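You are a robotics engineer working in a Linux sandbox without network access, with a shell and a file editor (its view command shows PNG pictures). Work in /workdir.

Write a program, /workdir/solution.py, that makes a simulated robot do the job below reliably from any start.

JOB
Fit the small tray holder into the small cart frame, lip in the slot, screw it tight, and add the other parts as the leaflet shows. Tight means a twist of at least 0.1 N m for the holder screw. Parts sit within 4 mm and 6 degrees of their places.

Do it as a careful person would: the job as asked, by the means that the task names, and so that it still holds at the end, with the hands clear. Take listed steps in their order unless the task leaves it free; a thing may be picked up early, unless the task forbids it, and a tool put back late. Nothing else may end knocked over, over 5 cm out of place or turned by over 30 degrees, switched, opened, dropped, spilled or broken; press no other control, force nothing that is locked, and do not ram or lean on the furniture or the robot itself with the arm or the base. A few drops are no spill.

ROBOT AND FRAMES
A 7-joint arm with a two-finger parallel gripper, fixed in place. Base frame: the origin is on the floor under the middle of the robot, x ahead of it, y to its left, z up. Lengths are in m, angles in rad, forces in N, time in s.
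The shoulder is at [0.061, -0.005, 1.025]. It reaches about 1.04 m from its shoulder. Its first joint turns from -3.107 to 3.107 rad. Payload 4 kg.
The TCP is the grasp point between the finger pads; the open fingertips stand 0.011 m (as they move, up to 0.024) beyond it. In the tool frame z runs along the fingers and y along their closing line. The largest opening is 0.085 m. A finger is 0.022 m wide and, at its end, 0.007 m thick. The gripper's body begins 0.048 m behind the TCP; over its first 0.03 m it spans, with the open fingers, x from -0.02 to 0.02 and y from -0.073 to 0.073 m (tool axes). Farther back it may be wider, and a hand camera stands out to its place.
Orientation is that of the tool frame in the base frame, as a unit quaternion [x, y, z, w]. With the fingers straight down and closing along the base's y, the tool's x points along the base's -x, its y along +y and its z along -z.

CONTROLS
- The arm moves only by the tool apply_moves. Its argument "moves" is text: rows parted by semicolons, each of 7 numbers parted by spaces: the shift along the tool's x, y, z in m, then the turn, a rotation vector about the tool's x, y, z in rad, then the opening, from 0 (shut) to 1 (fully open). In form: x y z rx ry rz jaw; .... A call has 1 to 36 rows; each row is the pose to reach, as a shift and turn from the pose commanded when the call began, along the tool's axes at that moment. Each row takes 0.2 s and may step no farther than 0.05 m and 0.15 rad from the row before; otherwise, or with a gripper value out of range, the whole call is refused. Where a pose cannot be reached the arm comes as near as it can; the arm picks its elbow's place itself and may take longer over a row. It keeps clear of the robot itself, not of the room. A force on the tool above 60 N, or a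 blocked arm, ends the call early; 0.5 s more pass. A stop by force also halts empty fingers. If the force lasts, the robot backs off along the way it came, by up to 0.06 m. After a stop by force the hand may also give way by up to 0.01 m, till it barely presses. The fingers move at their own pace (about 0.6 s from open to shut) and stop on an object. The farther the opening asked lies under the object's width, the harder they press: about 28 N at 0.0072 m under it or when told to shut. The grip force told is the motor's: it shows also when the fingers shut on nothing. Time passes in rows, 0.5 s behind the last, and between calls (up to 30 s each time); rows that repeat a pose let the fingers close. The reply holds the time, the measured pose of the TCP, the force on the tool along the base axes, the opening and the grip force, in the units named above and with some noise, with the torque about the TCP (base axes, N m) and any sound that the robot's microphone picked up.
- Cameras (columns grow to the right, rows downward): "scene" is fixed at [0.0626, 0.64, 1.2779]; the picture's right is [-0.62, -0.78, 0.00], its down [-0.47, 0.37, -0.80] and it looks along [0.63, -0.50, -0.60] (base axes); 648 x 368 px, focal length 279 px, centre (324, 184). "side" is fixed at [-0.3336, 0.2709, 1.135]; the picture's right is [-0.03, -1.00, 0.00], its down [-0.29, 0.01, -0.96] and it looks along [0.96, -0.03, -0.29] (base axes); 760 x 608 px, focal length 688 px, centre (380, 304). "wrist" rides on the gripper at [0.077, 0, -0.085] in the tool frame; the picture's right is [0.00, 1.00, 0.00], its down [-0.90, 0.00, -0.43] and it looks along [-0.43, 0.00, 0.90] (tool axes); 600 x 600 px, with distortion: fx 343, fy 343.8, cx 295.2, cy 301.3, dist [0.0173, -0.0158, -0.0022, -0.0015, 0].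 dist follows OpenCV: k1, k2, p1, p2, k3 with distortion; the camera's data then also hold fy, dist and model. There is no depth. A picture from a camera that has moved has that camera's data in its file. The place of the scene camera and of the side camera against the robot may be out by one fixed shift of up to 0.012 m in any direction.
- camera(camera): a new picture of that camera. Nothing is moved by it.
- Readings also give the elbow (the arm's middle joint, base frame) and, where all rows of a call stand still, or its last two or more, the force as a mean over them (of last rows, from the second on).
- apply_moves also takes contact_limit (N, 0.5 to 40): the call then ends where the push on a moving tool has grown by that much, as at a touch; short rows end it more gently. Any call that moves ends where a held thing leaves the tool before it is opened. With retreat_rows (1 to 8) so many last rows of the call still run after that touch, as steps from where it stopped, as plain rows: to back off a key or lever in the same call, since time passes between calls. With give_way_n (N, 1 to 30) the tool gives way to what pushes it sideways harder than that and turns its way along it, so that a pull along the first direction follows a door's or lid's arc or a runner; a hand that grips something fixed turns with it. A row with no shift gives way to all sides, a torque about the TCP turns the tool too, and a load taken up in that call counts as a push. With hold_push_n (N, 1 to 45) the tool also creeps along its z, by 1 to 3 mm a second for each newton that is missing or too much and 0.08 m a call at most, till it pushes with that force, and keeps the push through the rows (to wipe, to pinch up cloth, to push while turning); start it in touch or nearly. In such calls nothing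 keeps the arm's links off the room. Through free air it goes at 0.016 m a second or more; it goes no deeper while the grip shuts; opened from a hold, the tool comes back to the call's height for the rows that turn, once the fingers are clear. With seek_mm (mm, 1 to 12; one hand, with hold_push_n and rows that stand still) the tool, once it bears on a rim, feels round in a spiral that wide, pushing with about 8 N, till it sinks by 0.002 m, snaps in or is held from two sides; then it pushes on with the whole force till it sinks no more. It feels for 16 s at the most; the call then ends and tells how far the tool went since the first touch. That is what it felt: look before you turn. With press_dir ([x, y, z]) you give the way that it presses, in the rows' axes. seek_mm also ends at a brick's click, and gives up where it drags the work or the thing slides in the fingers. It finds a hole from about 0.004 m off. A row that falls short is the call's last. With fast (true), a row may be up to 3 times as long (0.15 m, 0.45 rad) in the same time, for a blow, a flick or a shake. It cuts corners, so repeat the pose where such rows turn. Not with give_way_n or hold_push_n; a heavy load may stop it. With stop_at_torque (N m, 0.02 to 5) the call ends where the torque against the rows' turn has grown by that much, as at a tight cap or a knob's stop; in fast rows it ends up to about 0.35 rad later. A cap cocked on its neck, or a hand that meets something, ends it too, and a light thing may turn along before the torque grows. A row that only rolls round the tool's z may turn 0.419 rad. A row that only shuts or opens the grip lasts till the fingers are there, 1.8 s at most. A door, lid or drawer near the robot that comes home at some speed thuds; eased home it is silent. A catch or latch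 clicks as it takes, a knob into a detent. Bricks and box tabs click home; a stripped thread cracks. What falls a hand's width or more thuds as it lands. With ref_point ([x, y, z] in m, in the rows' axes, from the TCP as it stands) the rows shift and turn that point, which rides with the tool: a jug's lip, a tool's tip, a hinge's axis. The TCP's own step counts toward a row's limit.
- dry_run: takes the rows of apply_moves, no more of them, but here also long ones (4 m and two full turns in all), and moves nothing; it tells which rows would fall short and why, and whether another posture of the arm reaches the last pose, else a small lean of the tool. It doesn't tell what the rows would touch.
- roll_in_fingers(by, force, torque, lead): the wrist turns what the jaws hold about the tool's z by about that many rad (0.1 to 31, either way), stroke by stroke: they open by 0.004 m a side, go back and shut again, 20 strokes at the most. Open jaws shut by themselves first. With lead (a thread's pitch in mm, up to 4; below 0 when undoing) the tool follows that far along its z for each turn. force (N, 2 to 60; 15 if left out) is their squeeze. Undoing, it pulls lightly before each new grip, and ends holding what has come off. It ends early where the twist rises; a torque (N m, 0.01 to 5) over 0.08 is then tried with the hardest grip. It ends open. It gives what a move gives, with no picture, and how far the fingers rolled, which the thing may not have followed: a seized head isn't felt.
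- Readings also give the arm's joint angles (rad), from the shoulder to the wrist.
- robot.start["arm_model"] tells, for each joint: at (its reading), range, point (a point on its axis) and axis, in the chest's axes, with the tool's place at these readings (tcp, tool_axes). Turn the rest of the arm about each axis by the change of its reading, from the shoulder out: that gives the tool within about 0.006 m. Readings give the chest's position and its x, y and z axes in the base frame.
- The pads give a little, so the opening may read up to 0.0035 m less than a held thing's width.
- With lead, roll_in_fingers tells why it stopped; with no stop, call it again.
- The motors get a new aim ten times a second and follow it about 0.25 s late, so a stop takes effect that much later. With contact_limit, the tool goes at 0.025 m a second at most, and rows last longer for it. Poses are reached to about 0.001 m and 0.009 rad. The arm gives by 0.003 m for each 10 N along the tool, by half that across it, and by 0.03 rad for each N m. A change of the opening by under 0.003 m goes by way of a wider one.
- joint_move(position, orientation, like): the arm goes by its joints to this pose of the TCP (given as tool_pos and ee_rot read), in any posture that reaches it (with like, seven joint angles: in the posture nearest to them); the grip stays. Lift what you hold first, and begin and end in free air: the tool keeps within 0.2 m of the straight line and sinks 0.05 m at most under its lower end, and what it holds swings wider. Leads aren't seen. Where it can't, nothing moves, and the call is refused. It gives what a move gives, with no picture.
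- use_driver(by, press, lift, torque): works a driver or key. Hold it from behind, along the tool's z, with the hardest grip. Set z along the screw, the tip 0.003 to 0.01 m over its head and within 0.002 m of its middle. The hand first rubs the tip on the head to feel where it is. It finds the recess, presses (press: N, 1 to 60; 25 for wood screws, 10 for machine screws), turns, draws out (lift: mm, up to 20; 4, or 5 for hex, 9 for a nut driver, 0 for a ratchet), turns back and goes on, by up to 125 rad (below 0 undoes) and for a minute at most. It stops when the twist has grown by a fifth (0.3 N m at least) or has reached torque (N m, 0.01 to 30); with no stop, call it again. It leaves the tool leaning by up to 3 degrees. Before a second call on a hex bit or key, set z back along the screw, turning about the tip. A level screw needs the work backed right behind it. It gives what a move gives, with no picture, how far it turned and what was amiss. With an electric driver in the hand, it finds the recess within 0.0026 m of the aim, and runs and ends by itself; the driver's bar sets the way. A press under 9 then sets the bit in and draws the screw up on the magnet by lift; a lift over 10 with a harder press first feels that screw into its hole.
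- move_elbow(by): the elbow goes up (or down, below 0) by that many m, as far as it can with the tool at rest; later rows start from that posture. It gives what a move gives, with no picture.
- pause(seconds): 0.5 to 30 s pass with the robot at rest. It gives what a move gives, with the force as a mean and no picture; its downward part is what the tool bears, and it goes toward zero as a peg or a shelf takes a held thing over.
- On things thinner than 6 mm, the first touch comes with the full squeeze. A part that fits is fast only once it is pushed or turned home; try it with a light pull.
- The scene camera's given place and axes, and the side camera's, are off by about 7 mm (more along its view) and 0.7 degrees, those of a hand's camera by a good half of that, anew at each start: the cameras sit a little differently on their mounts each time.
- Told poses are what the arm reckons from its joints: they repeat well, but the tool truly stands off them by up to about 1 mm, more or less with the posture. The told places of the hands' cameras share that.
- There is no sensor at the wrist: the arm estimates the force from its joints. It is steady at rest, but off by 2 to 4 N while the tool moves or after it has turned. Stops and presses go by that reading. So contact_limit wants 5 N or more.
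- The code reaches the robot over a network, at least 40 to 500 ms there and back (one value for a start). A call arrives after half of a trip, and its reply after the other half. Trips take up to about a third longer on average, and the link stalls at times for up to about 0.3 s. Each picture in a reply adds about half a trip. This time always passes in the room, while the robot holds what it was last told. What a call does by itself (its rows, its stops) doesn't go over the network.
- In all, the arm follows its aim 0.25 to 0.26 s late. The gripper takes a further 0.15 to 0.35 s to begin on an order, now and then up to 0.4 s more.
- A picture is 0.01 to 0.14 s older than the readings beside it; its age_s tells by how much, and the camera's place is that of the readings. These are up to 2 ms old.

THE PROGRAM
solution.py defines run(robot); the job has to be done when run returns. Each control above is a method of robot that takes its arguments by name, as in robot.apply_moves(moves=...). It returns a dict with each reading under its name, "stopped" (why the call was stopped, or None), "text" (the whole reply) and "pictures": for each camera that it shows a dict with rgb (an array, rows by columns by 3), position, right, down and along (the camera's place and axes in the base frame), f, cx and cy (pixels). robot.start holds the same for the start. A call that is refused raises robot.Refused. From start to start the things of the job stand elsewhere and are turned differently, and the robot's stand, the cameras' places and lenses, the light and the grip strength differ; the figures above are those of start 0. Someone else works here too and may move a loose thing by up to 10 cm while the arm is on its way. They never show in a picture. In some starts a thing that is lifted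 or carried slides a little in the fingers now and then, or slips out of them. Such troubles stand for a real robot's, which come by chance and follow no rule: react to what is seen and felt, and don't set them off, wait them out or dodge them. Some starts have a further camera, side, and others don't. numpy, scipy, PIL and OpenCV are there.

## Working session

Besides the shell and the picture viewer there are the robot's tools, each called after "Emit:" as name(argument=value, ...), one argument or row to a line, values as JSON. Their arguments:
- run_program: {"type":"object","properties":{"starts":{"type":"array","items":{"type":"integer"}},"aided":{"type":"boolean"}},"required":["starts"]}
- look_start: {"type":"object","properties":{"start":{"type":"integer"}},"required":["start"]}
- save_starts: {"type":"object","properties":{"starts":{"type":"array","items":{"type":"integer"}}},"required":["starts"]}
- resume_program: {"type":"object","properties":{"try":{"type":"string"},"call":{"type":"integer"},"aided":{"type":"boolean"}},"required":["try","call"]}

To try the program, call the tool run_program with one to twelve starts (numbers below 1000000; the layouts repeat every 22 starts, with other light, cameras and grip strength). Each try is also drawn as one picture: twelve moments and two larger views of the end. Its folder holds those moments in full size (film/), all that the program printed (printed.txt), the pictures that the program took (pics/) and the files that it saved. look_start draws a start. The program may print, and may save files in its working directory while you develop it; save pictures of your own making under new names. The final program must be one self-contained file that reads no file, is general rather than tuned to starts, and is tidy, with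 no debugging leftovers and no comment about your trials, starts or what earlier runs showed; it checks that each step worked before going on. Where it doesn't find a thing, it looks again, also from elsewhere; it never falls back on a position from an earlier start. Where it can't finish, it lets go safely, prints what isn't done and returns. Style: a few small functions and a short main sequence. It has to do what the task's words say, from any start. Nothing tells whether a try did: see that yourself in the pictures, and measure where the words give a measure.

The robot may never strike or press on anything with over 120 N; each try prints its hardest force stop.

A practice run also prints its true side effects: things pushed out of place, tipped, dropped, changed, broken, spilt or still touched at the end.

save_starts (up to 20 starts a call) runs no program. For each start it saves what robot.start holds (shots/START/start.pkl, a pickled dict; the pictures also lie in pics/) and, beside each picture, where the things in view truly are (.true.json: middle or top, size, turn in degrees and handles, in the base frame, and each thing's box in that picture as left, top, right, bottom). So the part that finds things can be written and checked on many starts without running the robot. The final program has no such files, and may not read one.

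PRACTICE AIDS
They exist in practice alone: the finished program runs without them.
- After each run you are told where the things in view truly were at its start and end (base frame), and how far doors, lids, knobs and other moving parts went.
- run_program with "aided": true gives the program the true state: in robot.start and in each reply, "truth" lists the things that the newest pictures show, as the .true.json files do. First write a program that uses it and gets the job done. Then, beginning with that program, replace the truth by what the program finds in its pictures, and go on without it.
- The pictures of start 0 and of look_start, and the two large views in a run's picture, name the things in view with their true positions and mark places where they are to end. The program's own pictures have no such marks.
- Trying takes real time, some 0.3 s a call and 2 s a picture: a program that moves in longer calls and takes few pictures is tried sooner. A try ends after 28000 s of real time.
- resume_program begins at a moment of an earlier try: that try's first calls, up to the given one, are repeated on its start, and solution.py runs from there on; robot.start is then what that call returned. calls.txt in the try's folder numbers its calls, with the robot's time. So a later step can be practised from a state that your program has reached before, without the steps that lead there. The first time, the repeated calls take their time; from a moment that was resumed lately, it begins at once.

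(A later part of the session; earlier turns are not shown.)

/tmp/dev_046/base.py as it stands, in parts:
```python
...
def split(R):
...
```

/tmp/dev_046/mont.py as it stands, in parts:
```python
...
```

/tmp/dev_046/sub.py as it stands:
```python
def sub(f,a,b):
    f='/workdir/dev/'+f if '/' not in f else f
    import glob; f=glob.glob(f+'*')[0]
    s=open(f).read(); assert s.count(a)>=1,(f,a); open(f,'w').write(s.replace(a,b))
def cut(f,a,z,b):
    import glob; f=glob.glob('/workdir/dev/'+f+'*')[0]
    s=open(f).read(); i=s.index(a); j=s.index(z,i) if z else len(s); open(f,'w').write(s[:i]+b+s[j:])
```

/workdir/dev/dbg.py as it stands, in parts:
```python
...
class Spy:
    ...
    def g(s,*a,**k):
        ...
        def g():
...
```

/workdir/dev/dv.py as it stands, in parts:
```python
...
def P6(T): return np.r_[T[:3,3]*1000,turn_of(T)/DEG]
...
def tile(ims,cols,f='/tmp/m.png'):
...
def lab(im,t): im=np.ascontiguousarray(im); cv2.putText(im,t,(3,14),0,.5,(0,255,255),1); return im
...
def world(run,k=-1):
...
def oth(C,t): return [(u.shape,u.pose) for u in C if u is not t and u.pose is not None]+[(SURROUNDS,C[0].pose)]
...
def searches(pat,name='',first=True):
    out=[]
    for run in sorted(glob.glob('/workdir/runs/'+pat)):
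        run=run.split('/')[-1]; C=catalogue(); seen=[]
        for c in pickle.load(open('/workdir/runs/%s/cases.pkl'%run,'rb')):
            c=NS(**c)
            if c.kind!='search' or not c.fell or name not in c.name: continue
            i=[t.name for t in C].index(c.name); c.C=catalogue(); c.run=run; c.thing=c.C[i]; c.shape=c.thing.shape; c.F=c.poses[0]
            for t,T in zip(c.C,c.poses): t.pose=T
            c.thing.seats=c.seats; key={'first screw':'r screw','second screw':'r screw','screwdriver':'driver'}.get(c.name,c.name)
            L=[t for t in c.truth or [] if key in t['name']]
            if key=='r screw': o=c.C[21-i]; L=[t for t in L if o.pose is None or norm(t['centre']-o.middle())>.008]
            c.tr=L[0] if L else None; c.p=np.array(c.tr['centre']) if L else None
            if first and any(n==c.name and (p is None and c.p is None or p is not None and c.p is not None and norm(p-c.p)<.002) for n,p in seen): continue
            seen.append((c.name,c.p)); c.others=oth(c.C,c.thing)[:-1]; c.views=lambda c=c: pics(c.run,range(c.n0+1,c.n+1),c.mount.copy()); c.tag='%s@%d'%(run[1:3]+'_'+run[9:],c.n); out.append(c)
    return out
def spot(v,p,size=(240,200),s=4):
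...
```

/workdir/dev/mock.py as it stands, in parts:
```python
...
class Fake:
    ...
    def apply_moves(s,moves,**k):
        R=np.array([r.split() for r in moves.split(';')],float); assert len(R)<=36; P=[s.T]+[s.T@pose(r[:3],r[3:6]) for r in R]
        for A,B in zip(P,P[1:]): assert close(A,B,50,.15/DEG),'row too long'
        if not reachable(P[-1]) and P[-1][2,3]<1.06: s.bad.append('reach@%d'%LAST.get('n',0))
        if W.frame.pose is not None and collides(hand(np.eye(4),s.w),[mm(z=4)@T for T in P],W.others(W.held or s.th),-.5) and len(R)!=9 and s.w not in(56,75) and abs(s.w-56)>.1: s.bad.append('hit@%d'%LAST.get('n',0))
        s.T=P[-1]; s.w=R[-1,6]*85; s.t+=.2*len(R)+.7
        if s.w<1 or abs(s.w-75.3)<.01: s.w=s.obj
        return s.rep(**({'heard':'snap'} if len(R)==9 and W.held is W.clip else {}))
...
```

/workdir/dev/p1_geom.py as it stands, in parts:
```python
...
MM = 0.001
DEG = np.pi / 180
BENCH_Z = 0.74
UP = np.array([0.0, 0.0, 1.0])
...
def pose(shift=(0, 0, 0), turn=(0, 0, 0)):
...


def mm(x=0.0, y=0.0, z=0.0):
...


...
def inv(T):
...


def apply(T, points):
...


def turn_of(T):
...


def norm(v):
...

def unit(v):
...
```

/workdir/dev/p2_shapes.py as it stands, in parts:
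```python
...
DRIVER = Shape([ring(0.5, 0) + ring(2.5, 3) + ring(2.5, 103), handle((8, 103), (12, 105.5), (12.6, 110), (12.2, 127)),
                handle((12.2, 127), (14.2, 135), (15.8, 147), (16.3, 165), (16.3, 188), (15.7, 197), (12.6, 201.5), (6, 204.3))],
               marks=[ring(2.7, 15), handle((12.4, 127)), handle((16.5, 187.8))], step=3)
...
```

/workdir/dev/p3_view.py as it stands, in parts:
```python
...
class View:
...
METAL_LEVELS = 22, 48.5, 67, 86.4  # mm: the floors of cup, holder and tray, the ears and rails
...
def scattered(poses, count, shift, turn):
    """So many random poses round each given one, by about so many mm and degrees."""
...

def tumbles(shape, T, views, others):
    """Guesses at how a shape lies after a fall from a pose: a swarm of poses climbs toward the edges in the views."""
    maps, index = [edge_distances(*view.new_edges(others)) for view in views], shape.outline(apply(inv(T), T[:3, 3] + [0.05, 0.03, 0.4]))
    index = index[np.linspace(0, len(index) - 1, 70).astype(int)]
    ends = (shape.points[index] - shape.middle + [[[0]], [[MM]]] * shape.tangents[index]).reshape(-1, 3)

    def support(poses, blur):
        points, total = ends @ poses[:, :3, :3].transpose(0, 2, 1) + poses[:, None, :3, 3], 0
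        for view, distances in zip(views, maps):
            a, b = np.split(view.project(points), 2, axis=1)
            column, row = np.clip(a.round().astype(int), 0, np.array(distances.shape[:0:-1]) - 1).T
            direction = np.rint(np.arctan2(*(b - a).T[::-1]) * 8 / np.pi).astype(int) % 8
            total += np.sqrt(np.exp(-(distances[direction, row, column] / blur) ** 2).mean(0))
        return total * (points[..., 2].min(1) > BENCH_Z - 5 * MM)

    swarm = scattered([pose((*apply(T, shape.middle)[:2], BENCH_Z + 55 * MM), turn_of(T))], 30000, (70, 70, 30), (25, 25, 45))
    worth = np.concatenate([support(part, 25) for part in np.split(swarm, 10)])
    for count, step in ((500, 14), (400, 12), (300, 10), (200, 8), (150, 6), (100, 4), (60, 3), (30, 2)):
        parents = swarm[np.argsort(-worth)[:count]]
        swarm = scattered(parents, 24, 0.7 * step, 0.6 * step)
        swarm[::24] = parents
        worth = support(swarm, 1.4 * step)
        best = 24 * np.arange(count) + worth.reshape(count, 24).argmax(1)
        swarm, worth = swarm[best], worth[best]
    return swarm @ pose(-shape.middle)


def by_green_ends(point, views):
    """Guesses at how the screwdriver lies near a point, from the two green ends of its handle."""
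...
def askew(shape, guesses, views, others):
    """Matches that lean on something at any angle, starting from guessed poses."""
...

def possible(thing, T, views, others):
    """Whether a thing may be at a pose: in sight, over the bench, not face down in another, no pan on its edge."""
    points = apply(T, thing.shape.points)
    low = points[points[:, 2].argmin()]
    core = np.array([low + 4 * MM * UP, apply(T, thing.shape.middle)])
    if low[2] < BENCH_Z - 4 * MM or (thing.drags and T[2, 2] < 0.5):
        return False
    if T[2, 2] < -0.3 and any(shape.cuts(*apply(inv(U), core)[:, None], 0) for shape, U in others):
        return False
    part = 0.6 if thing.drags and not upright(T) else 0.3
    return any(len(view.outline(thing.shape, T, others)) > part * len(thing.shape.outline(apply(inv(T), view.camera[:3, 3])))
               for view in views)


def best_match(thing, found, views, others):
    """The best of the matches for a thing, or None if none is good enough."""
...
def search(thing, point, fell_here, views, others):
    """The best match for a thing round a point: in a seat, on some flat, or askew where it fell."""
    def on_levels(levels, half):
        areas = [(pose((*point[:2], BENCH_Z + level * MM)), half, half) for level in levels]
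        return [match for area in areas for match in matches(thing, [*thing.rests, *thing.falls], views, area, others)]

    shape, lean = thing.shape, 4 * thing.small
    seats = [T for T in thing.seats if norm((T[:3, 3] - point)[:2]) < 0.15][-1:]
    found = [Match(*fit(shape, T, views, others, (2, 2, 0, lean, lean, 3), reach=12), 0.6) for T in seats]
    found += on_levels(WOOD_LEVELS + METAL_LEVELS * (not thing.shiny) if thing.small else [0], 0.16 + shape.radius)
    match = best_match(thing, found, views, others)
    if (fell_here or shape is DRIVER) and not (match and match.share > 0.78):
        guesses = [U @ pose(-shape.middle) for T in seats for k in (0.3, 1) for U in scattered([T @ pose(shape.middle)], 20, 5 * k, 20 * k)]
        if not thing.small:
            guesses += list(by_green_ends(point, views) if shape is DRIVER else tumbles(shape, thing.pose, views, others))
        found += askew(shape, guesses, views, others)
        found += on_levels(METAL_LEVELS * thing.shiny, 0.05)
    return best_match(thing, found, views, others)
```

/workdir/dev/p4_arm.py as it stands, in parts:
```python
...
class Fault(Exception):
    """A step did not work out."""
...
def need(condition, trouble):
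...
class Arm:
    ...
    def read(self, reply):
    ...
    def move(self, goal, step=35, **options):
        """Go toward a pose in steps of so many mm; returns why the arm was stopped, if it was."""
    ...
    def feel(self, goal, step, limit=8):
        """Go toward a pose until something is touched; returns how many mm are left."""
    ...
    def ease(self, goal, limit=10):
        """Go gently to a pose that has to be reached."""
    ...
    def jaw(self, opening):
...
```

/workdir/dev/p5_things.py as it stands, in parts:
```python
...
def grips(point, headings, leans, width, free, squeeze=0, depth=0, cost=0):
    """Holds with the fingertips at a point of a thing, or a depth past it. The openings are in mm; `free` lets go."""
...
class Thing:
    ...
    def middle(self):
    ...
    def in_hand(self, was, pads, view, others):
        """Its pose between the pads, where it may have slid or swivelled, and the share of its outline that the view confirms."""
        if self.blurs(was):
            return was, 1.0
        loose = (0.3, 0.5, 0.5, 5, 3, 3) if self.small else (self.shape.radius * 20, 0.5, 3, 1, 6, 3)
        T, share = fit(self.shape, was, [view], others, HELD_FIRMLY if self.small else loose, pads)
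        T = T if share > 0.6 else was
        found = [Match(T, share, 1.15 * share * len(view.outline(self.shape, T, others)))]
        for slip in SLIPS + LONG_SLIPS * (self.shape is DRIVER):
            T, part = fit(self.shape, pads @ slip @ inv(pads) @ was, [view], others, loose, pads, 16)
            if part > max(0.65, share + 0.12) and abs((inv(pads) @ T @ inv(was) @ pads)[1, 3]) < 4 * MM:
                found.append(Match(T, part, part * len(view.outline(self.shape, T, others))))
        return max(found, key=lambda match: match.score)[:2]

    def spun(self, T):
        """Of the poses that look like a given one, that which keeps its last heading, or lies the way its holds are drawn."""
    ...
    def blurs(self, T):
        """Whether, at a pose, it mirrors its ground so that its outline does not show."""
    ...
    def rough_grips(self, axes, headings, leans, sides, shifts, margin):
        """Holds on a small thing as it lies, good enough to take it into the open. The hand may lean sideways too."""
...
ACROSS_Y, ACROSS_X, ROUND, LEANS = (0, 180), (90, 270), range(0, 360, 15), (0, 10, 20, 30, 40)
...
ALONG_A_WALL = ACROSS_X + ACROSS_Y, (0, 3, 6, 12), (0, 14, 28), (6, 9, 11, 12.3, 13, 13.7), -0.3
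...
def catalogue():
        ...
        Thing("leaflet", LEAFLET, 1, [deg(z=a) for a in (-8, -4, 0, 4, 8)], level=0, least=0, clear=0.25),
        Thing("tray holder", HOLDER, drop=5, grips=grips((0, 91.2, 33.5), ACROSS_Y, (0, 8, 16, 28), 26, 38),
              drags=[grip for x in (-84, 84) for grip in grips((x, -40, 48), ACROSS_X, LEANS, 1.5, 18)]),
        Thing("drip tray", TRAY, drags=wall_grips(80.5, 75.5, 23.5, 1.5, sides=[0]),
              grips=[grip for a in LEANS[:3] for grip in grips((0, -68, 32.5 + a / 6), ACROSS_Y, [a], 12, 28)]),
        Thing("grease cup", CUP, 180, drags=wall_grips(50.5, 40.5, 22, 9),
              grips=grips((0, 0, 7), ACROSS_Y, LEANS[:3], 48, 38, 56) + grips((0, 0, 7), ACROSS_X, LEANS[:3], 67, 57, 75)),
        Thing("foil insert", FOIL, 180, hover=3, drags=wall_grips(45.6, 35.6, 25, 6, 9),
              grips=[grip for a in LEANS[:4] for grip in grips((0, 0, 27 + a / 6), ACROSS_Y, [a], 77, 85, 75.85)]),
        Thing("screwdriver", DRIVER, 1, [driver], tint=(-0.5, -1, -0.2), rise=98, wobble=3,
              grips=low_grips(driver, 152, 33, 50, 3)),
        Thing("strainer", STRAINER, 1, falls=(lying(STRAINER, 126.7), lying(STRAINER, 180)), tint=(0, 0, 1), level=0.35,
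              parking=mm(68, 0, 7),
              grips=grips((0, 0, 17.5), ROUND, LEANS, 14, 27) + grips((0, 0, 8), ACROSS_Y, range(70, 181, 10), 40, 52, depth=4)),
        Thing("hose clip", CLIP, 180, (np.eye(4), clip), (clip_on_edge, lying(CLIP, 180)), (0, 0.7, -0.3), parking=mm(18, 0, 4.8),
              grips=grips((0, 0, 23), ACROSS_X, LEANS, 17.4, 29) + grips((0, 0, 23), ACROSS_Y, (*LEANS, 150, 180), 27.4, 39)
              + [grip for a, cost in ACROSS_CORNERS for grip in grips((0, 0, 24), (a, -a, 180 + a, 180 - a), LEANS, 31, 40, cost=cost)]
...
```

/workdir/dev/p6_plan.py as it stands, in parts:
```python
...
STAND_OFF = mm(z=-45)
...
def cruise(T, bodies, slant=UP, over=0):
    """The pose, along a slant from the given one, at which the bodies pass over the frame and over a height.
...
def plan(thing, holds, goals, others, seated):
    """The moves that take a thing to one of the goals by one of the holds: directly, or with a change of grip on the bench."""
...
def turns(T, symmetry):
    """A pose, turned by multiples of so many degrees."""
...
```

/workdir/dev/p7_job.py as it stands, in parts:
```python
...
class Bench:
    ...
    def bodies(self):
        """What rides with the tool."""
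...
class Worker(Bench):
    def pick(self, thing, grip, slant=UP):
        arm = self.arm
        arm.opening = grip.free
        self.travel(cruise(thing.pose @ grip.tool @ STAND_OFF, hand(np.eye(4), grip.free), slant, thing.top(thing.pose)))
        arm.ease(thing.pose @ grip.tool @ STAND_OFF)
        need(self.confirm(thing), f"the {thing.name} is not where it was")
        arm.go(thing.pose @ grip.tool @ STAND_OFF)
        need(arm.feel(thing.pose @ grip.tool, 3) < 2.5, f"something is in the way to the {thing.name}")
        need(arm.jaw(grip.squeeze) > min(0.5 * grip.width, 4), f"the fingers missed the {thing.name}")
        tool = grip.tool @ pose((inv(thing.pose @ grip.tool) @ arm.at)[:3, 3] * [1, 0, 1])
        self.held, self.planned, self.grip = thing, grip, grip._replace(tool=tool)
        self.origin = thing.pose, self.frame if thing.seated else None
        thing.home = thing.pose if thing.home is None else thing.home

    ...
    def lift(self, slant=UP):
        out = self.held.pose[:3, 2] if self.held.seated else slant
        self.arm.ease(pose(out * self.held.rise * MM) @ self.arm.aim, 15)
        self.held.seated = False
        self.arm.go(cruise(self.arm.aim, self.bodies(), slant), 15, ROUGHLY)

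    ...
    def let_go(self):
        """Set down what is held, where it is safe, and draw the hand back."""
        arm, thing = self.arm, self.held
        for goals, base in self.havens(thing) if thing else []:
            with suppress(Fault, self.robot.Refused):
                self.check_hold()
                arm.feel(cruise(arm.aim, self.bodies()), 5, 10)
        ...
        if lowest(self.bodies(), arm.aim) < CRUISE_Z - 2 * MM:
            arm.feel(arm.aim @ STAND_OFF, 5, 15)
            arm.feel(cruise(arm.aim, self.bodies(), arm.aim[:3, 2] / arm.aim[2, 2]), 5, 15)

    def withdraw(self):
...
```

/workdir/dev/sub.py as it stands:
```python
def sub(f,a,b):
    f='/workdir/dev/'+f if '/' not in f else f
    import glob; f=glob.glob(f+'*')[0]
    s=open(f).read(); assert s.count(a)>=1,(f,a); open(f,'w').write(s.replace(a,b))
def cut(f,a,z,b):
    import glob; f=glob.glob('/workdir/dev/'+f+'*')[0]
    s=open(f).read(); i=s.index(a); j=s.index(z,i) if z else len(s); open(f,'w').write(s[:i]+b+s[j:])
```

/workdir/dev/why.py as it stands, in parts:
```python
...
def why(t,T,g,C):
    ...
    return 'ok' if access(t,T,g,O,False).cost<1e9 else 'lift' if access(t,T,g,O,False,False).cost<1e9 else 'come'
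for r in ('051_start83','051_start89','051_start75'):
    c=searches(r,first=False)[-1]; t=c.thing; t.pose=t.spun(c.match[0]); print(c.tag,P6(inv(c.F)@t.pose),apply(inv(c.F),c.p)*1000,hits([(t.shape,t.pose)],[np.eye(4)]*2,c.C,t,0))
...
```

View /tmp/m.png

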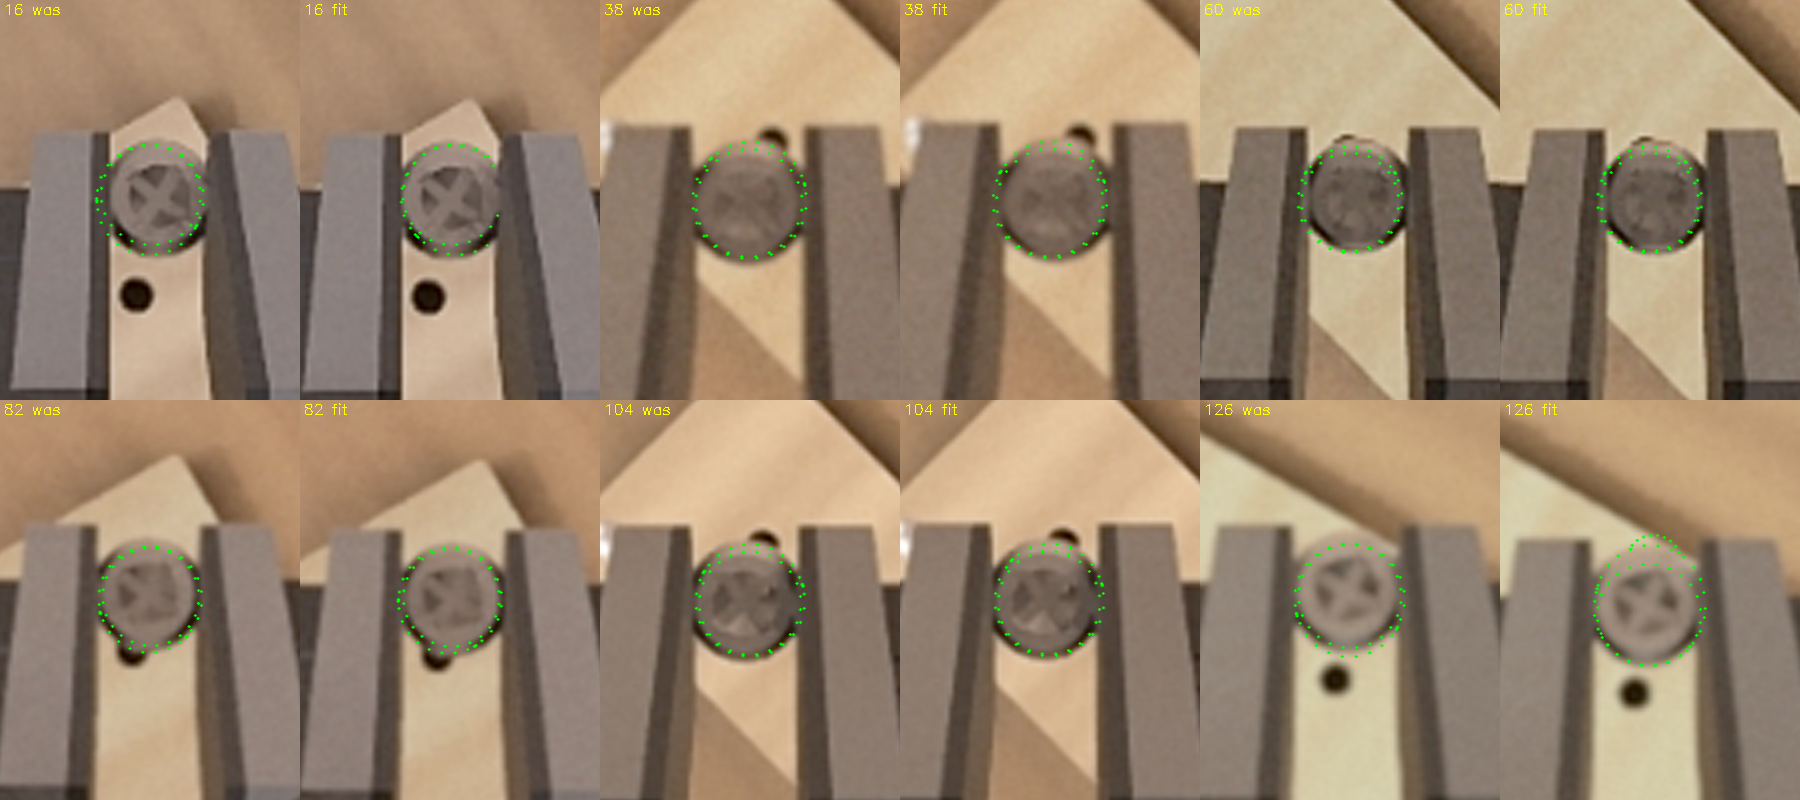

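```bash
cd /workdir && cat > /tmp/e.py <<'E'
exec(open('/workdir/dev/sub.py').read())
sub('p5','''        if self.blurs(was):
            return was, 1.0
''','''        head_on = abs(unit((view.camera - was)[:3, 3]) @ was[:3, 2]) > 0.93
        if self.blurs(was) or (self.shiny and head_on):
            return was, 1.0
''')
sub('p7','''        need(arm.jaw(grip.squeeze) > min(0.5 * grip.width, 4), f"the fingers missed the {thing.name}")
''','''        if grip.margin < 0:  # beside a wall: feel how far over the thing the pads can go
            arm.feel(arm.aim @ mm(3 * np.sign(apply(inv(arm.aim), thing.middle())[0])), 0.3, 6)
        if arm.jaw(grip.squeeze) < min(0.5 * grip.width, 4):
            arm.jaw(grip.free)
            raise Fault(f"the fingers missed the {thing.name}")
''')
sub('p7','self.arm.ease(pose(out * self.held.rise * MM) @ self.arm.aim, 15)','self.arm.ease(pose(out * self.held.rise * MM) @ self.held.pose @ self.planned.tool, 15)')
sub('p7','''            arm.feel(arm.aim @ STAND_OFF, 5, 15)
            arm.feel(cruise(arm.aim, self.bodies(), arm.aim[:3, 2] / arm.aim[2, 2]), 5, 15)
''','''            back = arm.aim @ STAND_OFF
            for goal in (back, cruise(back, self.bodies(), back[:3, 2] / back[2, 2])):
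                with suppress(Fault):
                    arm.feel(goal, 5, 15)
''')
sub('p3','def tumbles(shape, T, views, others):\n    """Guesses at how a shape lies after a fall from a pose:','def tumbles(shape, T, point, views, others):\n    """Guesses at how a shape lies near a point after a fall from a pose:')
sub('p3','pose((*apply(T, shape.middle)[:2], BENCH_Z + 55 * MM), turn_of(T))','pose((*point[:2], BENCH_Z + 55 * MM), turn_of(T))')
cut('p3','''    if (fell_here or shape is DRIVER) and not''','''    return best_match(thing, found, views, others)

''','''    if match and match.share > 0.78:
        return match
    for seat in seats * fell_here:
        guesses = [U @ pose(-shape.middle) for k in (0.3, 1) for U in scattered([seat @ pose(shape.middle)], 20, 5 * k, 20 * k)]
        found += [m for m in askew(shape, guesses, views, others) if not thing.small or in_hole(m.pose, seat)]
    if not thing.small:
        guesses = by_green_ends(point, views) if shape is DRIVER else tumbles(shape, thing.pose, point, views, others)
        found += askew(shape, guesses, views, others)
    elif thing.shiny and fell_here:
        found += on_levels(METAL_LEVELS, 0.05)
''')
sub('p3','def possible(','''def in_hole(T, seat):
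    """Whether the axis of a small thing runs through the mouth of its seat."""
    return T[2, 2] > 0.7 and norm(apply(inv(T) @ seat, 8 * MM * UP)[:2]) < 3.5 * MM


def possible(''')
E
python /tmp/e.py; tail -32 dev/p3_view.py; cat dev/ev.sh dev/ev.py 2>/dev/null
```

```text
        return False
    if T[2, 2] < -0.3 and any(shape.cuts(*apply(inv(U), core)[:, None], 0) for shape, U in others):
        return False
    part = 0.6 if thing.drags and not upright(T) else 0.3
    return any(len(view.outline(thing.shape, T, others)) > part * len(thing.shape.outline(apply(inv(T), view.camera[:3, 3])))
               for view in views)


def best_match(thing, found, views, others):
    """The best of the matches for a thing, or None if none is good enough."""
    good = [m for m in found if m.share > thing.clear and m.share * m.score > thing.least and possible(thing, m.pose, views, others)]
    return max(good, key=lambda m: m.share ** 2 * m.score, default=None)


def search(thing, point, fell_here, views, others):
    """The best match for a thing round a point: in a seat, on some flat, or askew where it fell."""
    def on_levels(levels, half):
        areas = [(pose((*point[:2], BENCH_Z + level * MM)), half, half) for level in levels]
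        return [match for area in areas for match in matches(thing, [*thing.rests, *thing.falls], views, area, others)]

    shape, lean = thing.shape, 4 * thing.small
    seats = [T for T in thing.seats if norm((T[:3, 3] - point)[:2]) < 0.15][-1:]
    found = [Match(*fit(shape, T, views, others, (2, 2, 0, lean, lean, 3), reach=12), 0.6) for T in seats]
    found += on_levels(WOOD_LEVELS + METAL_LEVELS * (not thing.shiny) if thing.small else [0], 0.16 + shape.radius)
    match = best_match(thing, found, views, others)
    if (fell_here or shape is DRIVER) and not (match and match.share > 0.78):
        guesses = [U @ pose(-shape.middle) for T in seats for k in (0.3, 1) for U in scattered([T @ pose(shape.middle)], 20, 5 * k, 20 * k)]
        if not thing.small:
            guesses += list(by_green_ends(point, views) if shape is DRIVER else tumbles(shape, thing.pose, views, others))
        found += askew(shape, guesses, views, others)
        found += on_levels(METAL_LEVELS * thing.shiny, 0.05)
    return best_match(thing, found, views, others)
export OMP_NUM_THREADS=1 OPENBLAS_NUM_THREADS=1; cd /workdir; python dev/ev.py "$1" "$2" 0 > /tmp/o1 2>&1 & python dev/ev.py "$1" "$2" 1 > /tmp/o2 2>&1; wait; cat /tmp/o1 /tmp/o2 | head -40
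# ev.py RUNPATTERN [name] [part 0/1]: offline re-run of the first searches
exec(open('/workdir/dev/dv.py').read())
def fp(c,T): U=inv(c.F)@T; return '%s t%d'%((apply(U,c.shape.middle)*1000).round().astype(int),np.arccos(U[2,2].clip(-1,1))/DEG)
L=searches(sys.argv[1],sys.argv[2])
for c in L[int(sys.argv[3])::2]:
    t0=time.time(); m=search(c.thing,c.point,True,c.views(),c.others); d=norm(apply(m.pose,c.shape.middle)-c.p)*1000 if m and c.p is not None else 999
    print(c.tag,c.name[-5:],*(['ok%.0f'%d,'t%d/%d'%(np.arccos(m.pose[2,2].clip(-1,1))/DEG,c.tr['tilt'])] if d<6 else ['MISS',c.tr and ((apply(inv(c.F),c.p)*1000).round().astype(int).tolist(),c.tr['tilt']),m and fp(c,m.pose)]),m and '%.2f/%.2f'%m[1:],'%.0fs'%(time.time()-t0),end='; ' if d<6 else '\n',flush=True)Traceback (most recent call last):
  File "/tmp/e.py", line 25, in <module>
    cut('p3','''    if (fell_here or shape is DRIVER) and not''','''    return best_match(thing, found, views, others)
    ~~~^^^^^^^^^^^^^^^^^^^^^^^^^^^^^^^^^^^^^^^^^^^^^^^^^^^^^^^^^^^^^^^^^^^^^^^^^^^^^^^^^^^^^^^^^^^^^^^^^^^^^^^^^^^^^^^
    
    
    ...<9 lines>...
            found += on_levels(METAL_LEVELS, 0.05)
            ^^^^^^^^^^^^^^^^^^^^^^^^^^^^^^^^^^^^^^
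    ''')
    ^^^^
  File "<string>", line 7, in cut
ValueError: substring not found
```

```bash
cd /workdir && python - <<'E'
s=open('/tmp/e.py').read()
exec(open('/workdir/dev/sub.py').read())
s=s[s.index("cut('p3'"):].replace("""'''    return best_match(thing, found, views, others)

'''""","'    return best_match(thing, found, views, others)'")
exec(s)
sub('p7','arm.feel(arm.aim @ mm(3 * np.sign(apply(inv(arm.aim), thing.middle())[0])), 0.3, 6)','arm.move(arm.aim @ mm(3 * np.sign(apply(inv(arm.aim), thing.middle())[0])), 0.2, contact_limit=6)')
E
tail -c 900 dev/p3_view.py; head -c 100 dev/p4_arm.py; cat > dev/ev2.py <<'E'
# all searches for large things, also away from where they fell
exec(open('/workdir/dev/dv.py').read().replace("not c.fell or ",""))
def fp(c,T): U=inv(c.F)@T; return '%s t%d'%((apply(U,c.shape.middle)*1000).round().astype(int),np.arccos(U[2,2].clip(-1,1))/DEG)
L=[c for c in searches(sys.argv[1],'',False) if not c.fell and c.thing.drags]
for c in L[int(sys.argv[2])::2]:
    t0=time.time(); m=search(c.thing,c.point,False,c.views(),c.others); d=norm(apply(m.pose,c.shape.middle)-c.p)*1000 if m and c.p is not None else 999
    if m: print('\n',c.tag,c.name[-5:],'%.0f'%d,fp(c,m.pose),c.tr and c.tr['tilt'],'%.2f/%.2f'%m[1:],'%.0fs'%(time.time()-t0),flush=True)
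    else: print(c.tag,'-' if c.p is None else int(norm((c.p-c.point)[:2])*1000),end='; ')
E
export OMP_NUM_THREADS=1 OPENBLAS_NUM_THREADS=1; python dev/ev2.py '05[0-8]_*' 0 > /tmp/o1 2>&1 & python dev/ev2.py '05[0-8]_*' 1 > /tmp/o2 2>&1; wait; cat /tmp/o1 /tmp/o2 | cut -c1-400
```

```text
, others, (2, 2, 0, lean, lean, 3), reach=12), 0.6) for T in seats]
    found += on_levels(WOOD_LEVELS + METAL_LEVELS * (not thing.shiny) if thing.small else [0], 0.16 + shape.radius)
    match = best_match(thing, found, views, others)
    if match and match.share > 0.78:
        return match
    for seat in seats * fell_here:
        guesses = [U @ pose(-shape.middle) for k in (0.3, 1) for U in scattered([seat @ pose(shape.middle)], 20, 5 * k, 20 * k)]
        found += [m for m in askew(shape, guesses, views, others) if not thing.small or in_hole(m.pose, seat)]
    if not thing.small:
        guesses = by_green_ends(point, views) if shape is DRIVER else tumbles(shape, thing.pose, point, views, others)
        found += askew(shape, guesses, views, others)
    elif thing.shiny and fell_here:
        found += on_levels(METAL_LEVELS, 0.05)
    return best_match(thing, found, views, others)


# ---------------------------------------------------------------- the arm

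class Fault(Exception)Traceback (most recent call last):
  File "/workdir/dev/ev2.py", line 4, in <module>
    L=[c for c in searches(sys.argv[1],'',False) if not c.fell and c.thing.drags]
                  ~~~~~~~~^^^^^^^^^^^^^^^^^^^^^^
  File "<string>", line 67, in searches
FileNotFoundError: [Errno 2] No such file or directory: '/workdir/runs/052_start75/cases.pkl'
Traceback (most recent call last):
  File "/workdir/dev/ev2.py", line 4, in <module>
    L=[c for c in searches(sys.argv[1],'',False) if not c.fell and c.thing.drags]
                  ~~~~~~~~^^^^^^^^^^^^^^^^^^^^^^
  File "<string>", line 67, in searches
FileNotFoundError: [Errno 2] No such file or directory: '/workdir/runs/052_start75/cases.pkl'
```

```bash
cd /workdir && export OMP_NUM_THREADS=1 OPENBLAS_NUM_THREADS=1; python dev/ev2.py '05[0148]_*' 0 > /tmp/o1 2>&1 & python dev/ev2.py '05[0148]_*' 1 > /tmp/o2 2>&1; wait; cat /tmp/o1 /tmp/o2 | cut -c1-400
```

```text
50_53@127 310; 
 50_53@144 older 1 [-310 -132   29] t0 0 0.85/0.40 3s
50_63@357 198; 50_63@383 382; 50_63@398 459; 50_63@413 683; 50_63@427 912; 50_63@465 103; 50_63@488 293; 50_63@509 437; 50_63@523 559; 50_63@539 757; 50_63@553 969; 54_73@470 441; 54_73@484 539; 
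 54_73@501 nsert 3 [ 422 -127   17] t0 0 0.81/0.58 1s
54_73@535 424; 54_73@550 667; 54_73@586 441; 54_73@600 539; 
 54_73@617 nsert 2 [ 422 -126   17] t0 0 0.81/0.58 1s
54_73@652 424; 54_73@667 667; 54_73@703 441; 54_73@717 540; 
 54_73@733 nsert 2 [ 422 -127   17] t0 0 0.79/0.59 1s
54_73@768 424; 54_73@783 667; 54_74@422 280; 
 54_74@436 nsert 2 [ 244 -144   17] t0 0 0.86/0.49 1s
54_74@479 429; 54_74@514 284; 54_74@556 286; 
 54_74@570 nsert 2 [ 248 -146   17] t0 0 0.85/0.46 1s
58_113@387 271; 58_113@402 449; 58_113@417 472; 58_113@434 676; 58_113@452 311; 50_53@134 460; 50_63@348 103; 50_63@370 293; 50_63@390 437; 50_63@406 559; 50_63@420 757; 50_63@434 969; 50_63@475 198; 50_63@501 382; 50_63@516 459; 
 50_63@531 nsert 597 [-142  -10   65] t57 83 0.81/0.30 8s
50_63@546 912; 
 54_73@442 nsert 3 [ 422 -126   17] t0 0 0.90/0.58 0s
54_73@477 424; 54_73@493 667; 54_73@528 441; 54_73@542 539; 
 54_73@558 nsert 2 [ 422 -127   17] t0 0 0.80/0.58 1s
54_73@593 424; 
 54_73@609 nsert 570 [-132  -13   73] t59 0 0.78/0.30 9s
54_73@645 441; 54_73@659 539; 
 54_73@675 nsert 3 [ 422 -127   17] t0 0 0.80/0.59 1s
54_73@710 424; 54_73@725 667; 54_73@761 441; 54_73@775 540; 
 54_73@791 nsert 2 [ 422 -128   17] t0 0 0.79/0.58 1s
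54_74@429 427; 54_74@472 283; 
 54_74@486 nsert 2 [ 245 -145   17] t0 0 0.87/0.48 1s

 54_74@521 nsert 2 [ 247 -145   17] t0 0 0.86/0.47 1s
54_74@563 432; 58_113@380 204; 58_113@395 268; 
 58_113@410 nsert 1 [202  32  30] t17 18 0.98/0.30 9s

 58_113@426 nsert 0 [202  32  31] t18 18 0.93/0.30 8s
58_113@443 300; 58_113@461 692; 
```

```bash
cd /workdir && python - <<'E'
exec(open('/workdir/dev/sub.py').read())
sub('p3','(thing.drags and T[2, 2] < 0.5)','(thing.drags and T[2, 2] < 0.62)')
E
cat > /tmp/t.py <<'E'
exec(open('/workdir/dev/dv.py').read().replace("not c.fell or ",""))
exec(open('/workdir/dev/why.py').read().split('for r in')[0].split('\n',1)[1])
c=[c for c in searches('058_start113',first=False) if c.n==410][0]; t=c.thing; t.pose=t.spun(search(t,c.point,False,c.views(),c.others).pose); O=oth(c.C,t); F=c.F
print(dict(collections.Counter(why(t,t.pose,g,c.C) for g in t.grips)))
for m in plan(t,t.grips,turns(c.C[3].pose@mm(z=-25.3),180),O,True): print(m.cost,m.slide,P6(inv(F)@m.goal),P6(m.grip.tool))
ims=[]
for c in searches('050_start63','foil',False)[:1]:
    print((apply(inv(c.F),c.p)*1000).round(),c.tr)
    ims+=[lab(spot(v,c.p,(400,400),1.5),c.tag) for v in c.views()]
tile(ims,3)
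E
python /tmp/t.py; sh dev/ev.sh '05[0148]_*' '' | cut -c1-700
```

```text
{'hand p tray': 4, 'reach': 10}
[ 438. -139.    1.] {'name': 'foil insert', 'centre': [0.44, -0.694, 0.741], 'size': [0.097, 0.077, 0.033], 'yaw': 83.0, 'tilt': 83, 'foot_top_z': [0.69, 0.791]}
50_53@96 older ok2 t0/0 0.86/0.42 3s; 50_53@334 river ok5 t1/86 0.73/0.60 16s; 50_53@506  clip ok3 t0/0 0.95/0.60 10s; 50_58@222 river MISS None None None 2s
50_59@259 river ok3 t1/88 0.65/0.60 11s; 50_61@85 e cup ok1 t0/0 0.92/0.73 1s; 50_61@246 river MISS None None None 3s
50_62@198 river ok4 t86/0 0.97/0.45 2s; 50_62@473  clip MISS ([-255, 104, 28], 50) [-256  102   21] t95 0.65/0.53 15s
50_63@188 river ok5 t86/0 0.92/0.46 2s; 50_64@198 river ok4 t86/0 0.98/0.47 2s; 50_64@337 e cup ok1 t0/0 0.98/0.53 1s; 50_65@196 river ok4 t86/0 0.92/0.43 2s; 50_65@322 river ok5 t86/0 0.88/0.43 2s; 50_65@523  clip ok1 t0/0 0.92/0.62 9s; 50_66@106 older ok1 t0/0 0.86/0.55 3s; 50_66@285 river MISS ([112, -4, 101], 95) None None 1s
50_67@194 river ok4 t86/0 0.96/0.45 2s; 50_68@78 e cup ok2 t0/0 0.76/0.68 10s; 50_68@227 river ok4 t86/0 0.96/0.43 2s; 51_69@89  clip ok3 t0/0 0.96/0.62 9s; 51_69@172 screw MISS ([-309, 197, 11], 180) [-313  193    4] t80 0.76/0.27 3s
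51_69@225 screw ok1 t80/81 0.91/0.34 1s; 51_69@270 screw ok2 t80/80 0.87/0.27 2s; 51_69@415 river ok5 t86/0 0.96/0.47 2s; 51_70@203 river ok5 t86/0 0.94/0.43 2s; 51_75@61  clip ok1 t0/0 0.89/0.57 9s; 51_75@111 screw MISS ([99, 15, 4], 81) [94 11  4] t80 0.75/0.19 3s
51_80@317  tray ok1 t0/0 0.97/0.53 2s; 51_81@79  clip ok1 t89/90 0.92/0.60 10s; 51_81@421  clip ok1 t3/0 0.60/0.60 15s; 51_83@84 e cup ok1 t0/0 0.99/0.73 1s; 51_84@88 screw ok4 t2/17 0.95/0.60 2s; 51_84@327 river MISS ([-383, 113, 12], 101) [-388  117   11] t86 0.74/0.42 1s
51_85@182 river ok5 t86/0 0.94/0.45 2s; 51_85@371  tray ok2 t0/0 0.95/0.58 2s; 51_87@187 river ok4 t86/0 0.94/0.42 2s; 51_88@208 river ok5 t86/0 0.96/0.44 2s; 51_88@429 ainer ok1 t5/0 0.91/0.60 6s; 51_90@58 ainer ok4 t0/23 0.75/0.48 7s; 51_90@128 e cup ok1 t0/0 0.96/0.75 1s; 51_90@354 river ok5 t86/0 0.97/0.45 2s; 51_90@476 ainer ok3 t7/24 0.80/0.34 7s; 54_105@87 e cup ok1 t0/0 0.97/0.73 1s; 54_111@158 screw ok2 t80/74 0.83/0.27 8s; 54_71@111 screw ok2 t80/81 0.92/0.32 2s; 54_71@259 river ok5 t86/0 0.96/0.45 2s; 54_72@67 e cup ok2 t0/0 1.00/0.70 1s; 54_72@299 river ok5 t86/0 0.94/0.43 2s; 54_73@244 river ok5 t86/0 0.97/0.43 2s; 54_73@377 river ok4 t86/0 0.97/0.41 2s; 54_73@696 nsert MISS ([4
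54_74@123 e cup ok0 t0/0 0.99/0.77 1s; 54_74@307 river ok3 t2/88 0.62/0.60 16s; 54_74@456 nsert MISS ([244, -144, 16], 0) None None 14s
54_77@81 ainer ok1 t126/127 0.89/0.56 7s; 54_77@303 river ok3 t1/87 0.75/0.60 16s; 54_77@474 ainer ok1 t126/128 0.89/0.70 7s; 54_77@535 ainer ok1 t0/0 0.81/0.55 6s; 54_78@217 river ok5 t86/0 0.96/0.43 2s; 54_79@299  tray ok1 t0/0 0.98/0.53 2s; 54_91@129  clip ok1 t1/0 0.98/0.60 10s; 54_91@348 river ok3 t1/88 0.85/0.60 2s; 54_91@395 e cup ok1 t0/0 0.99/0.67 1s; 54_91@433 e cup ok2 t0/0 1.00/0.71 1s; 54_91@469  tray ok1 t0/0 0.97/0.58 3s; 58_112@68 e cup ok1 t0/0 0.89/0.61 1s; 58_113@301 river ok5 t86/101 0.74/0.44 8s; 58_113@372 nsert MISS ([201, 32, 31], 18) None None 17s
58_114@285 river ok5 t86/101 0.78/0.45 4s; 58_114@336 e cup ok2 t0/0 0.97/0.62 2s; 58_115@216 river ok4 t86/0 0.87/0.45 3s; 58_116@65 e cup ok1 t0/0 0.99/0.71 1s; 58_116@172 screw ok1 t179/180 0.74/0.24 10s; 58_116@380 screw ok0 t180/180 0.78/0.25 8s; 58_116@763 screw ok1 t179/180 0.86/0.26 2s; 58_116@936 screw ok1 t179/180 0.87/0.27 2s; 58_117@233 river ok5 t86/0 0.94/0.45 2s; 58_117@410  tray ok2 t0/0 0.97/0.60 2s; 58_118@124 e cup ok0 t0/0 0.93/0.75 1s; 58_119@252 river ok3 t2/87 0.77/0.60 17s; 58_121@329  tray ok1 t0/0 0.98/0.54 2s; 58_122@65 e cup ok0 t0/0 0.97/0.76 1s; 58_122@315 river ok4 t86/0 0.97/0.47 2s; 50_53@120 older MISS ([-309, -131, 29], 0) None None 29s
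50_53@389 river ok5 t86/65 0.98/0.41 2s; 50_57@281  tray ok1 t0/0 0.96/0.53 2s; 50_59@85 older ok1 t0/0 0.84/0.53 3s; 50_61@61 e cup ok0 t0/0 0.82/0.69 1s; 50_61@227 river ok5 t86/0 0.91/0.47 2s; 50_61@465  tray ok1 t0/0 0.86/0.59 2s; 50_62@286 river ok5 t2/84 0.81/0.60 2s; 50_63@53 ainer ok0 t0/0 0.85/0.56 5s; 50_63@335 nsert MISS ([438, -139, 1], 83) None None 9s
50_64@294 river ok5 t86/22 0.97/0.46 2s; 50_65@57 ainer ok0 t0/0 0.87/0.54 5s; 50_65@279 river ok5 t121/35 0.94/0.30 10s; 50_65@408 river ok5 t86/0 0.92/0.43 2s; 50_66@50 ainer ok0 t0/0 0.83/0.52 5s; 50_66@222 river ok4 t86/22 0.97/0.47 2s; 50_66@340 river ok5 t2/89 0.87/0.30 14s; 50_67@272 river ok1 t0/89 0.59/0.60 14s; 50_68@105 e cup ok1 t0/0 0.90/0.75 1s; 50_68@378 nsert MISS ([435, -136, 17], 1) [ 431 -152   17] t0 0.62/0.50 9s
51_69@152 screw MISS ([-304, 199, 11], 180) [-309  202    4] t80 0.76/0.31 3s
51_69@196 screw ok1 t180/180 0.84/0.42 1s; 51_69@249 screw ok2 t80/81 0.92/0.36 1s; 51_69@297 screw ok1 t80/80 0.91/0.29 2s; 51_69@544 river ok3 t86/157 0.96/0.48 2s; 51_70@339 e cup ok0 t0/0 0.98/0.61 1s; 51_75@96 screw ok3 t80/81 0.88/0.22 1s; 51_75@127 screw MISS ([106, 14, 4], 81) None None 3s
51_81@53  clip ok1 t89/90 0.83/0.58 10s; 51_81@124 older ok1 t0/0 0.82/0.53 3s; 51_83@60 e cup ok1 t0/0 1.00/0.69 1s; 51_83@103 older ok1 t24/25 0.85/0.30 29s; 51_84@244 river ok5 t86/0 0.96/0.46 1s; 51_84@376 nsert ok1 t0/0 0.94/0.56 1s; 51_85@324 nsert ok1 t0/0 0.96/0.61 1s; 51_85@438  clip ok1 t89/90 0.91/0.60 10s; 51_87@281 river ok4 t86/0 0.92/0.41 2s; 51_88@389  tray ok1 t0/0 0.98/0.56 2s; 51_89@52  clip ok4 t89/35 0.55/0.67 10s; 51_90@100 e cup ok1 t0/0 0.93/0.69 1s; 51_90@271 river ok4 t86/0 0.96/0.45 2s; 51_90@417 nsert ok1 t0/0 0.92/0.57 1s; 54_105@61 e cup ok1 t0/0 0.95/0.70 1s; 54_111@98 older ok1 t0/0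 0.85/0.49 3s; 54_71@86 screw ok2 t80/81 0.82/0.19 2s; 54_71@126 older ok1 t0/0
54_74@98 e cup ok0 t0/0 0.99/0.71 1s; 54_74@143 older ok0 t0/0 0.89/0.30 37s; 54_74@407 nsert MISS ([242, -143, 16], 0) None None 15s
54_74@506 nsert MISS ([245, -145, 16], 0) None None 15s
54_77@110 ainer ok1 t126/127 0.85/0.66 5s; 54_77@426  tray ok0 t0/0 0.95/0.51 3s; 54_77@512 ainer ok1 t126/128 0.89/0.70 8s; 54_78@65 e cup ok1 t0/0 0.96/0.73 1s; 54_78@308 river ok5 t86/0 0.96/0.44 2s; 54_91@69 screw ok2 t5/16 0.93/0.60 2s; 54_91@282 river ok4 t86/0 0.92/0.47 3s; 54_91@383 river ok4 t124/90 0.84/0.30 5s; 54_91@408 e cup ok1 t0/0 1.00/0.70 1s; 54_91@449  tray ok1 t0/0 0.96/0.57 2s; 54_91@495  tray ok1 t0/0 0.96/0.57 2s; 58_113@208 river ok4 t86/0 0.92/0.45 2s; 58_113@335 e cup ok1 t0/0 1.00/0.69 1s; 58_114@189 river ok4 t86/0 0.92/0.45 2s; 58_114@311 river ok4 t86/101 0.72/0.45 8s; 58_115@88 older ok1 t0/0 0.89/0.53 3s; 58_115@304 river ok5 t86/22 0.88/0.44 2s; 58_116@146 sc
58_116@843 screw ok1 t179/180 0.88/0.25 2s; 58_116@995 screw ok1 t180/180 0.75/0.26 7s; 58_117@323 river ok5 t86/0 0.94/0.44 2s; 58_118@98 e cup ok0 t0/0 0.96/0.72 1s; 58_118@419  clip ok1 t89/90 0.91/0.58 10s; 58_121@315  tray ok1 t0/0 0.96/0.53 2s; 58_121@349  tray ok0 t0/0 0.97/0.54 2s; 58_122@217 river ok4 t86/0 0.95/0.46 2s; 58_123@299  tray ok3 t0/0 0.97/0.55 2s; 
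```

View /tmp/m.png

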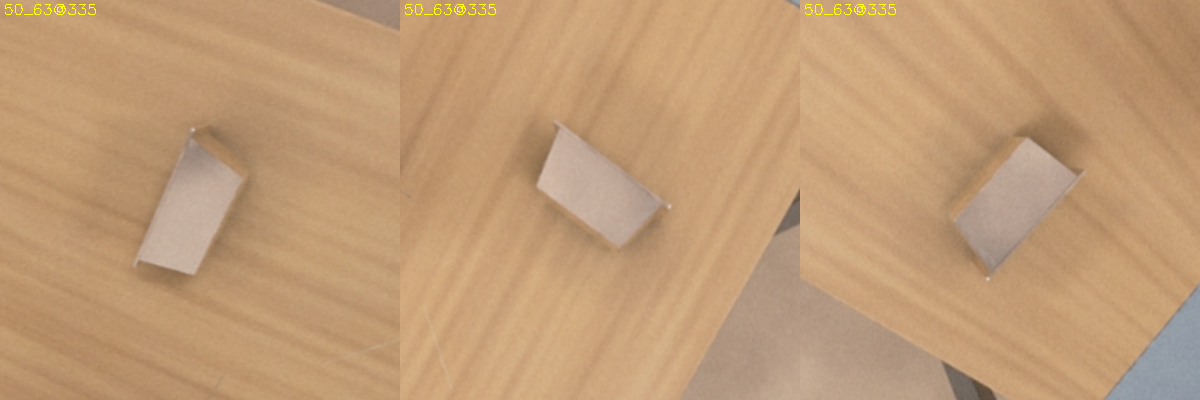

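```bash
cd /workdir && cat > /tmp/t.py <<'E'
exec(open('/workdir/dev/dv.py').read().replace("not c.fell or ",""))
exec(open('/workdir/dev/why.py').read().split('for r in')[0].split('\n',1)[1])
c=[c for c in searches('058_start113',first=False) if c.n==410][0]; t=c.thing; t.pose=t.spun(search(t,c.point,False,c.views(),c.others).pose); O=oth(c.C,t); F=c.F
print(P6(inv(c.C[4].pose)@t.pose))
for x,z in product((0,-15,15,-30,30),(27,30)):
    G=[grip for a in LEANS[:4] for grip in grips((x, 0, z + a / 6), ACROSS_Y, [a], 77, 85, 75.85)]
    print(x,z,dict(collections.Counter(why(t,t.pose,g,c.C) for g in G)),dict(collections.Counter(why(t,t.pose,g._replace(margin=0),c.C) for g in G)))
E
python /tmp/t.py
```

```text
[ 33.92 -20.59  14.45 -24.1    2.1  150.43]
0 27 {'hand p tray': 4, 'reach': 10} {'hand p tray': 4, 'reach': 10}
0 30 {'hand p tray': 1, 'reach': 10, 'ok': 3} {'hand p tray': 1, 'reach': 10, 'ok': 3}
-15 27 {'hand p tray': 1, 'reach': 10, 'ok': 3} {'hand p tray': 1, 'reach': 10, 'ok': 3}
-15 30 {'hand p tray': 1, 'reach': 10, 'ok': 3} {'hand p tray': 1, 'reach': 10, 'ok': 3}
15 27 {'ok': 2, 'reach': 10, 'hand p tray': 2} {'ok': 4, 'reach': 10}
15 30 {'come': 1, 'reach': 10, 'ok': 3} {'come': 1, 'reach': 10, 'ok': 3}
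-30 27 {'ok': 4, 'reach': 9, 'come': 1} {'ok': 4, 'reach': 9, 'come': 1}
-30 30 {'ok': 4, 'reach': 9, 'come': 1} {'ok': 4, 'reach': 9, 'come': 1}
30 27 {'come': 1, 'reach': 10, 'ok': 3} {'come': 1, 'reach': 10, 'ok': 3}
30 30 {'come': 1, 'reach': 10, 'ok': 3} {'come': 1, 'reach': 10, 'ok': 3}
```

```bash
cd /workdir && python - <<'E'
exec(open('/workdir/dev/sub.py').read())
sub('p5','''grips=[grip for a in LEANS[:4] for grip in grips((0, 0, 27 + a / 6), ACROSS_Y, [a], 77, 85, 75.85)]),''','''grips=[grip for x, a in product((0, -20, 20), LEANS[:4])
                     for grip in grips((x, 0, 27 + a / 6), ACROSS_Y, [a], 77, 85, 75.85, cost=4 * abs(x))]),''')
sub('/workdir/dev/mock.py','abs(s.w-75.3)<.01','abs(s.w-75.85)<.01')
E
cat > /tmp/t.py <<'E'
exec(open('/workdir/dev/why.py').read().split('for r in')[0])
C=world('048_start16',0); F=C[0].pose; t=C[-2]
for dy,fy in product((-1.2,-.6,0,.6),(-2,0,2)):
    C[0].pose=F1=F@mm(0,fy); t.pose=F1@mm(-49.2,122.3+dy); O=oth(C,t)
    G=t.rough_grips(F1,*ALONG_A_WALL)
    print(dy,fy,[(w,round(-apply(inv(g.tool),t.shape.middle)[0]*1000,1)) for g in G if (w:=why(t,t.pose,g,C)) in ('ok','lift','come')])
E
python /tmp/t.py
```

```text
-1.2 -2 []
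-1.2 0 []
-1.2 2 []
-0.6 -2 [('come', np.float64(-13.0))]
-0.6 0 [('lift', np.float64(-13.0))]
-0.6 2 [('lift', np.float64(-13.0))]
0 -2 [('come', np.float64(-13.0))]
0 0 [('ok', np.float64(-13.0))]
0 2 [('ok', np.float64(-13.0))]
0.6 -2 [('ok', np.float64(-13.0)), ('come', np.float64(-12.3))]
0.6 0 [('ok', np.float64(-13.0)), ('ok', np.float64(-12.3))]
0.6 2 [('come', np.float64(-13.0)), ('ok', np.float64(-12.3))]
```

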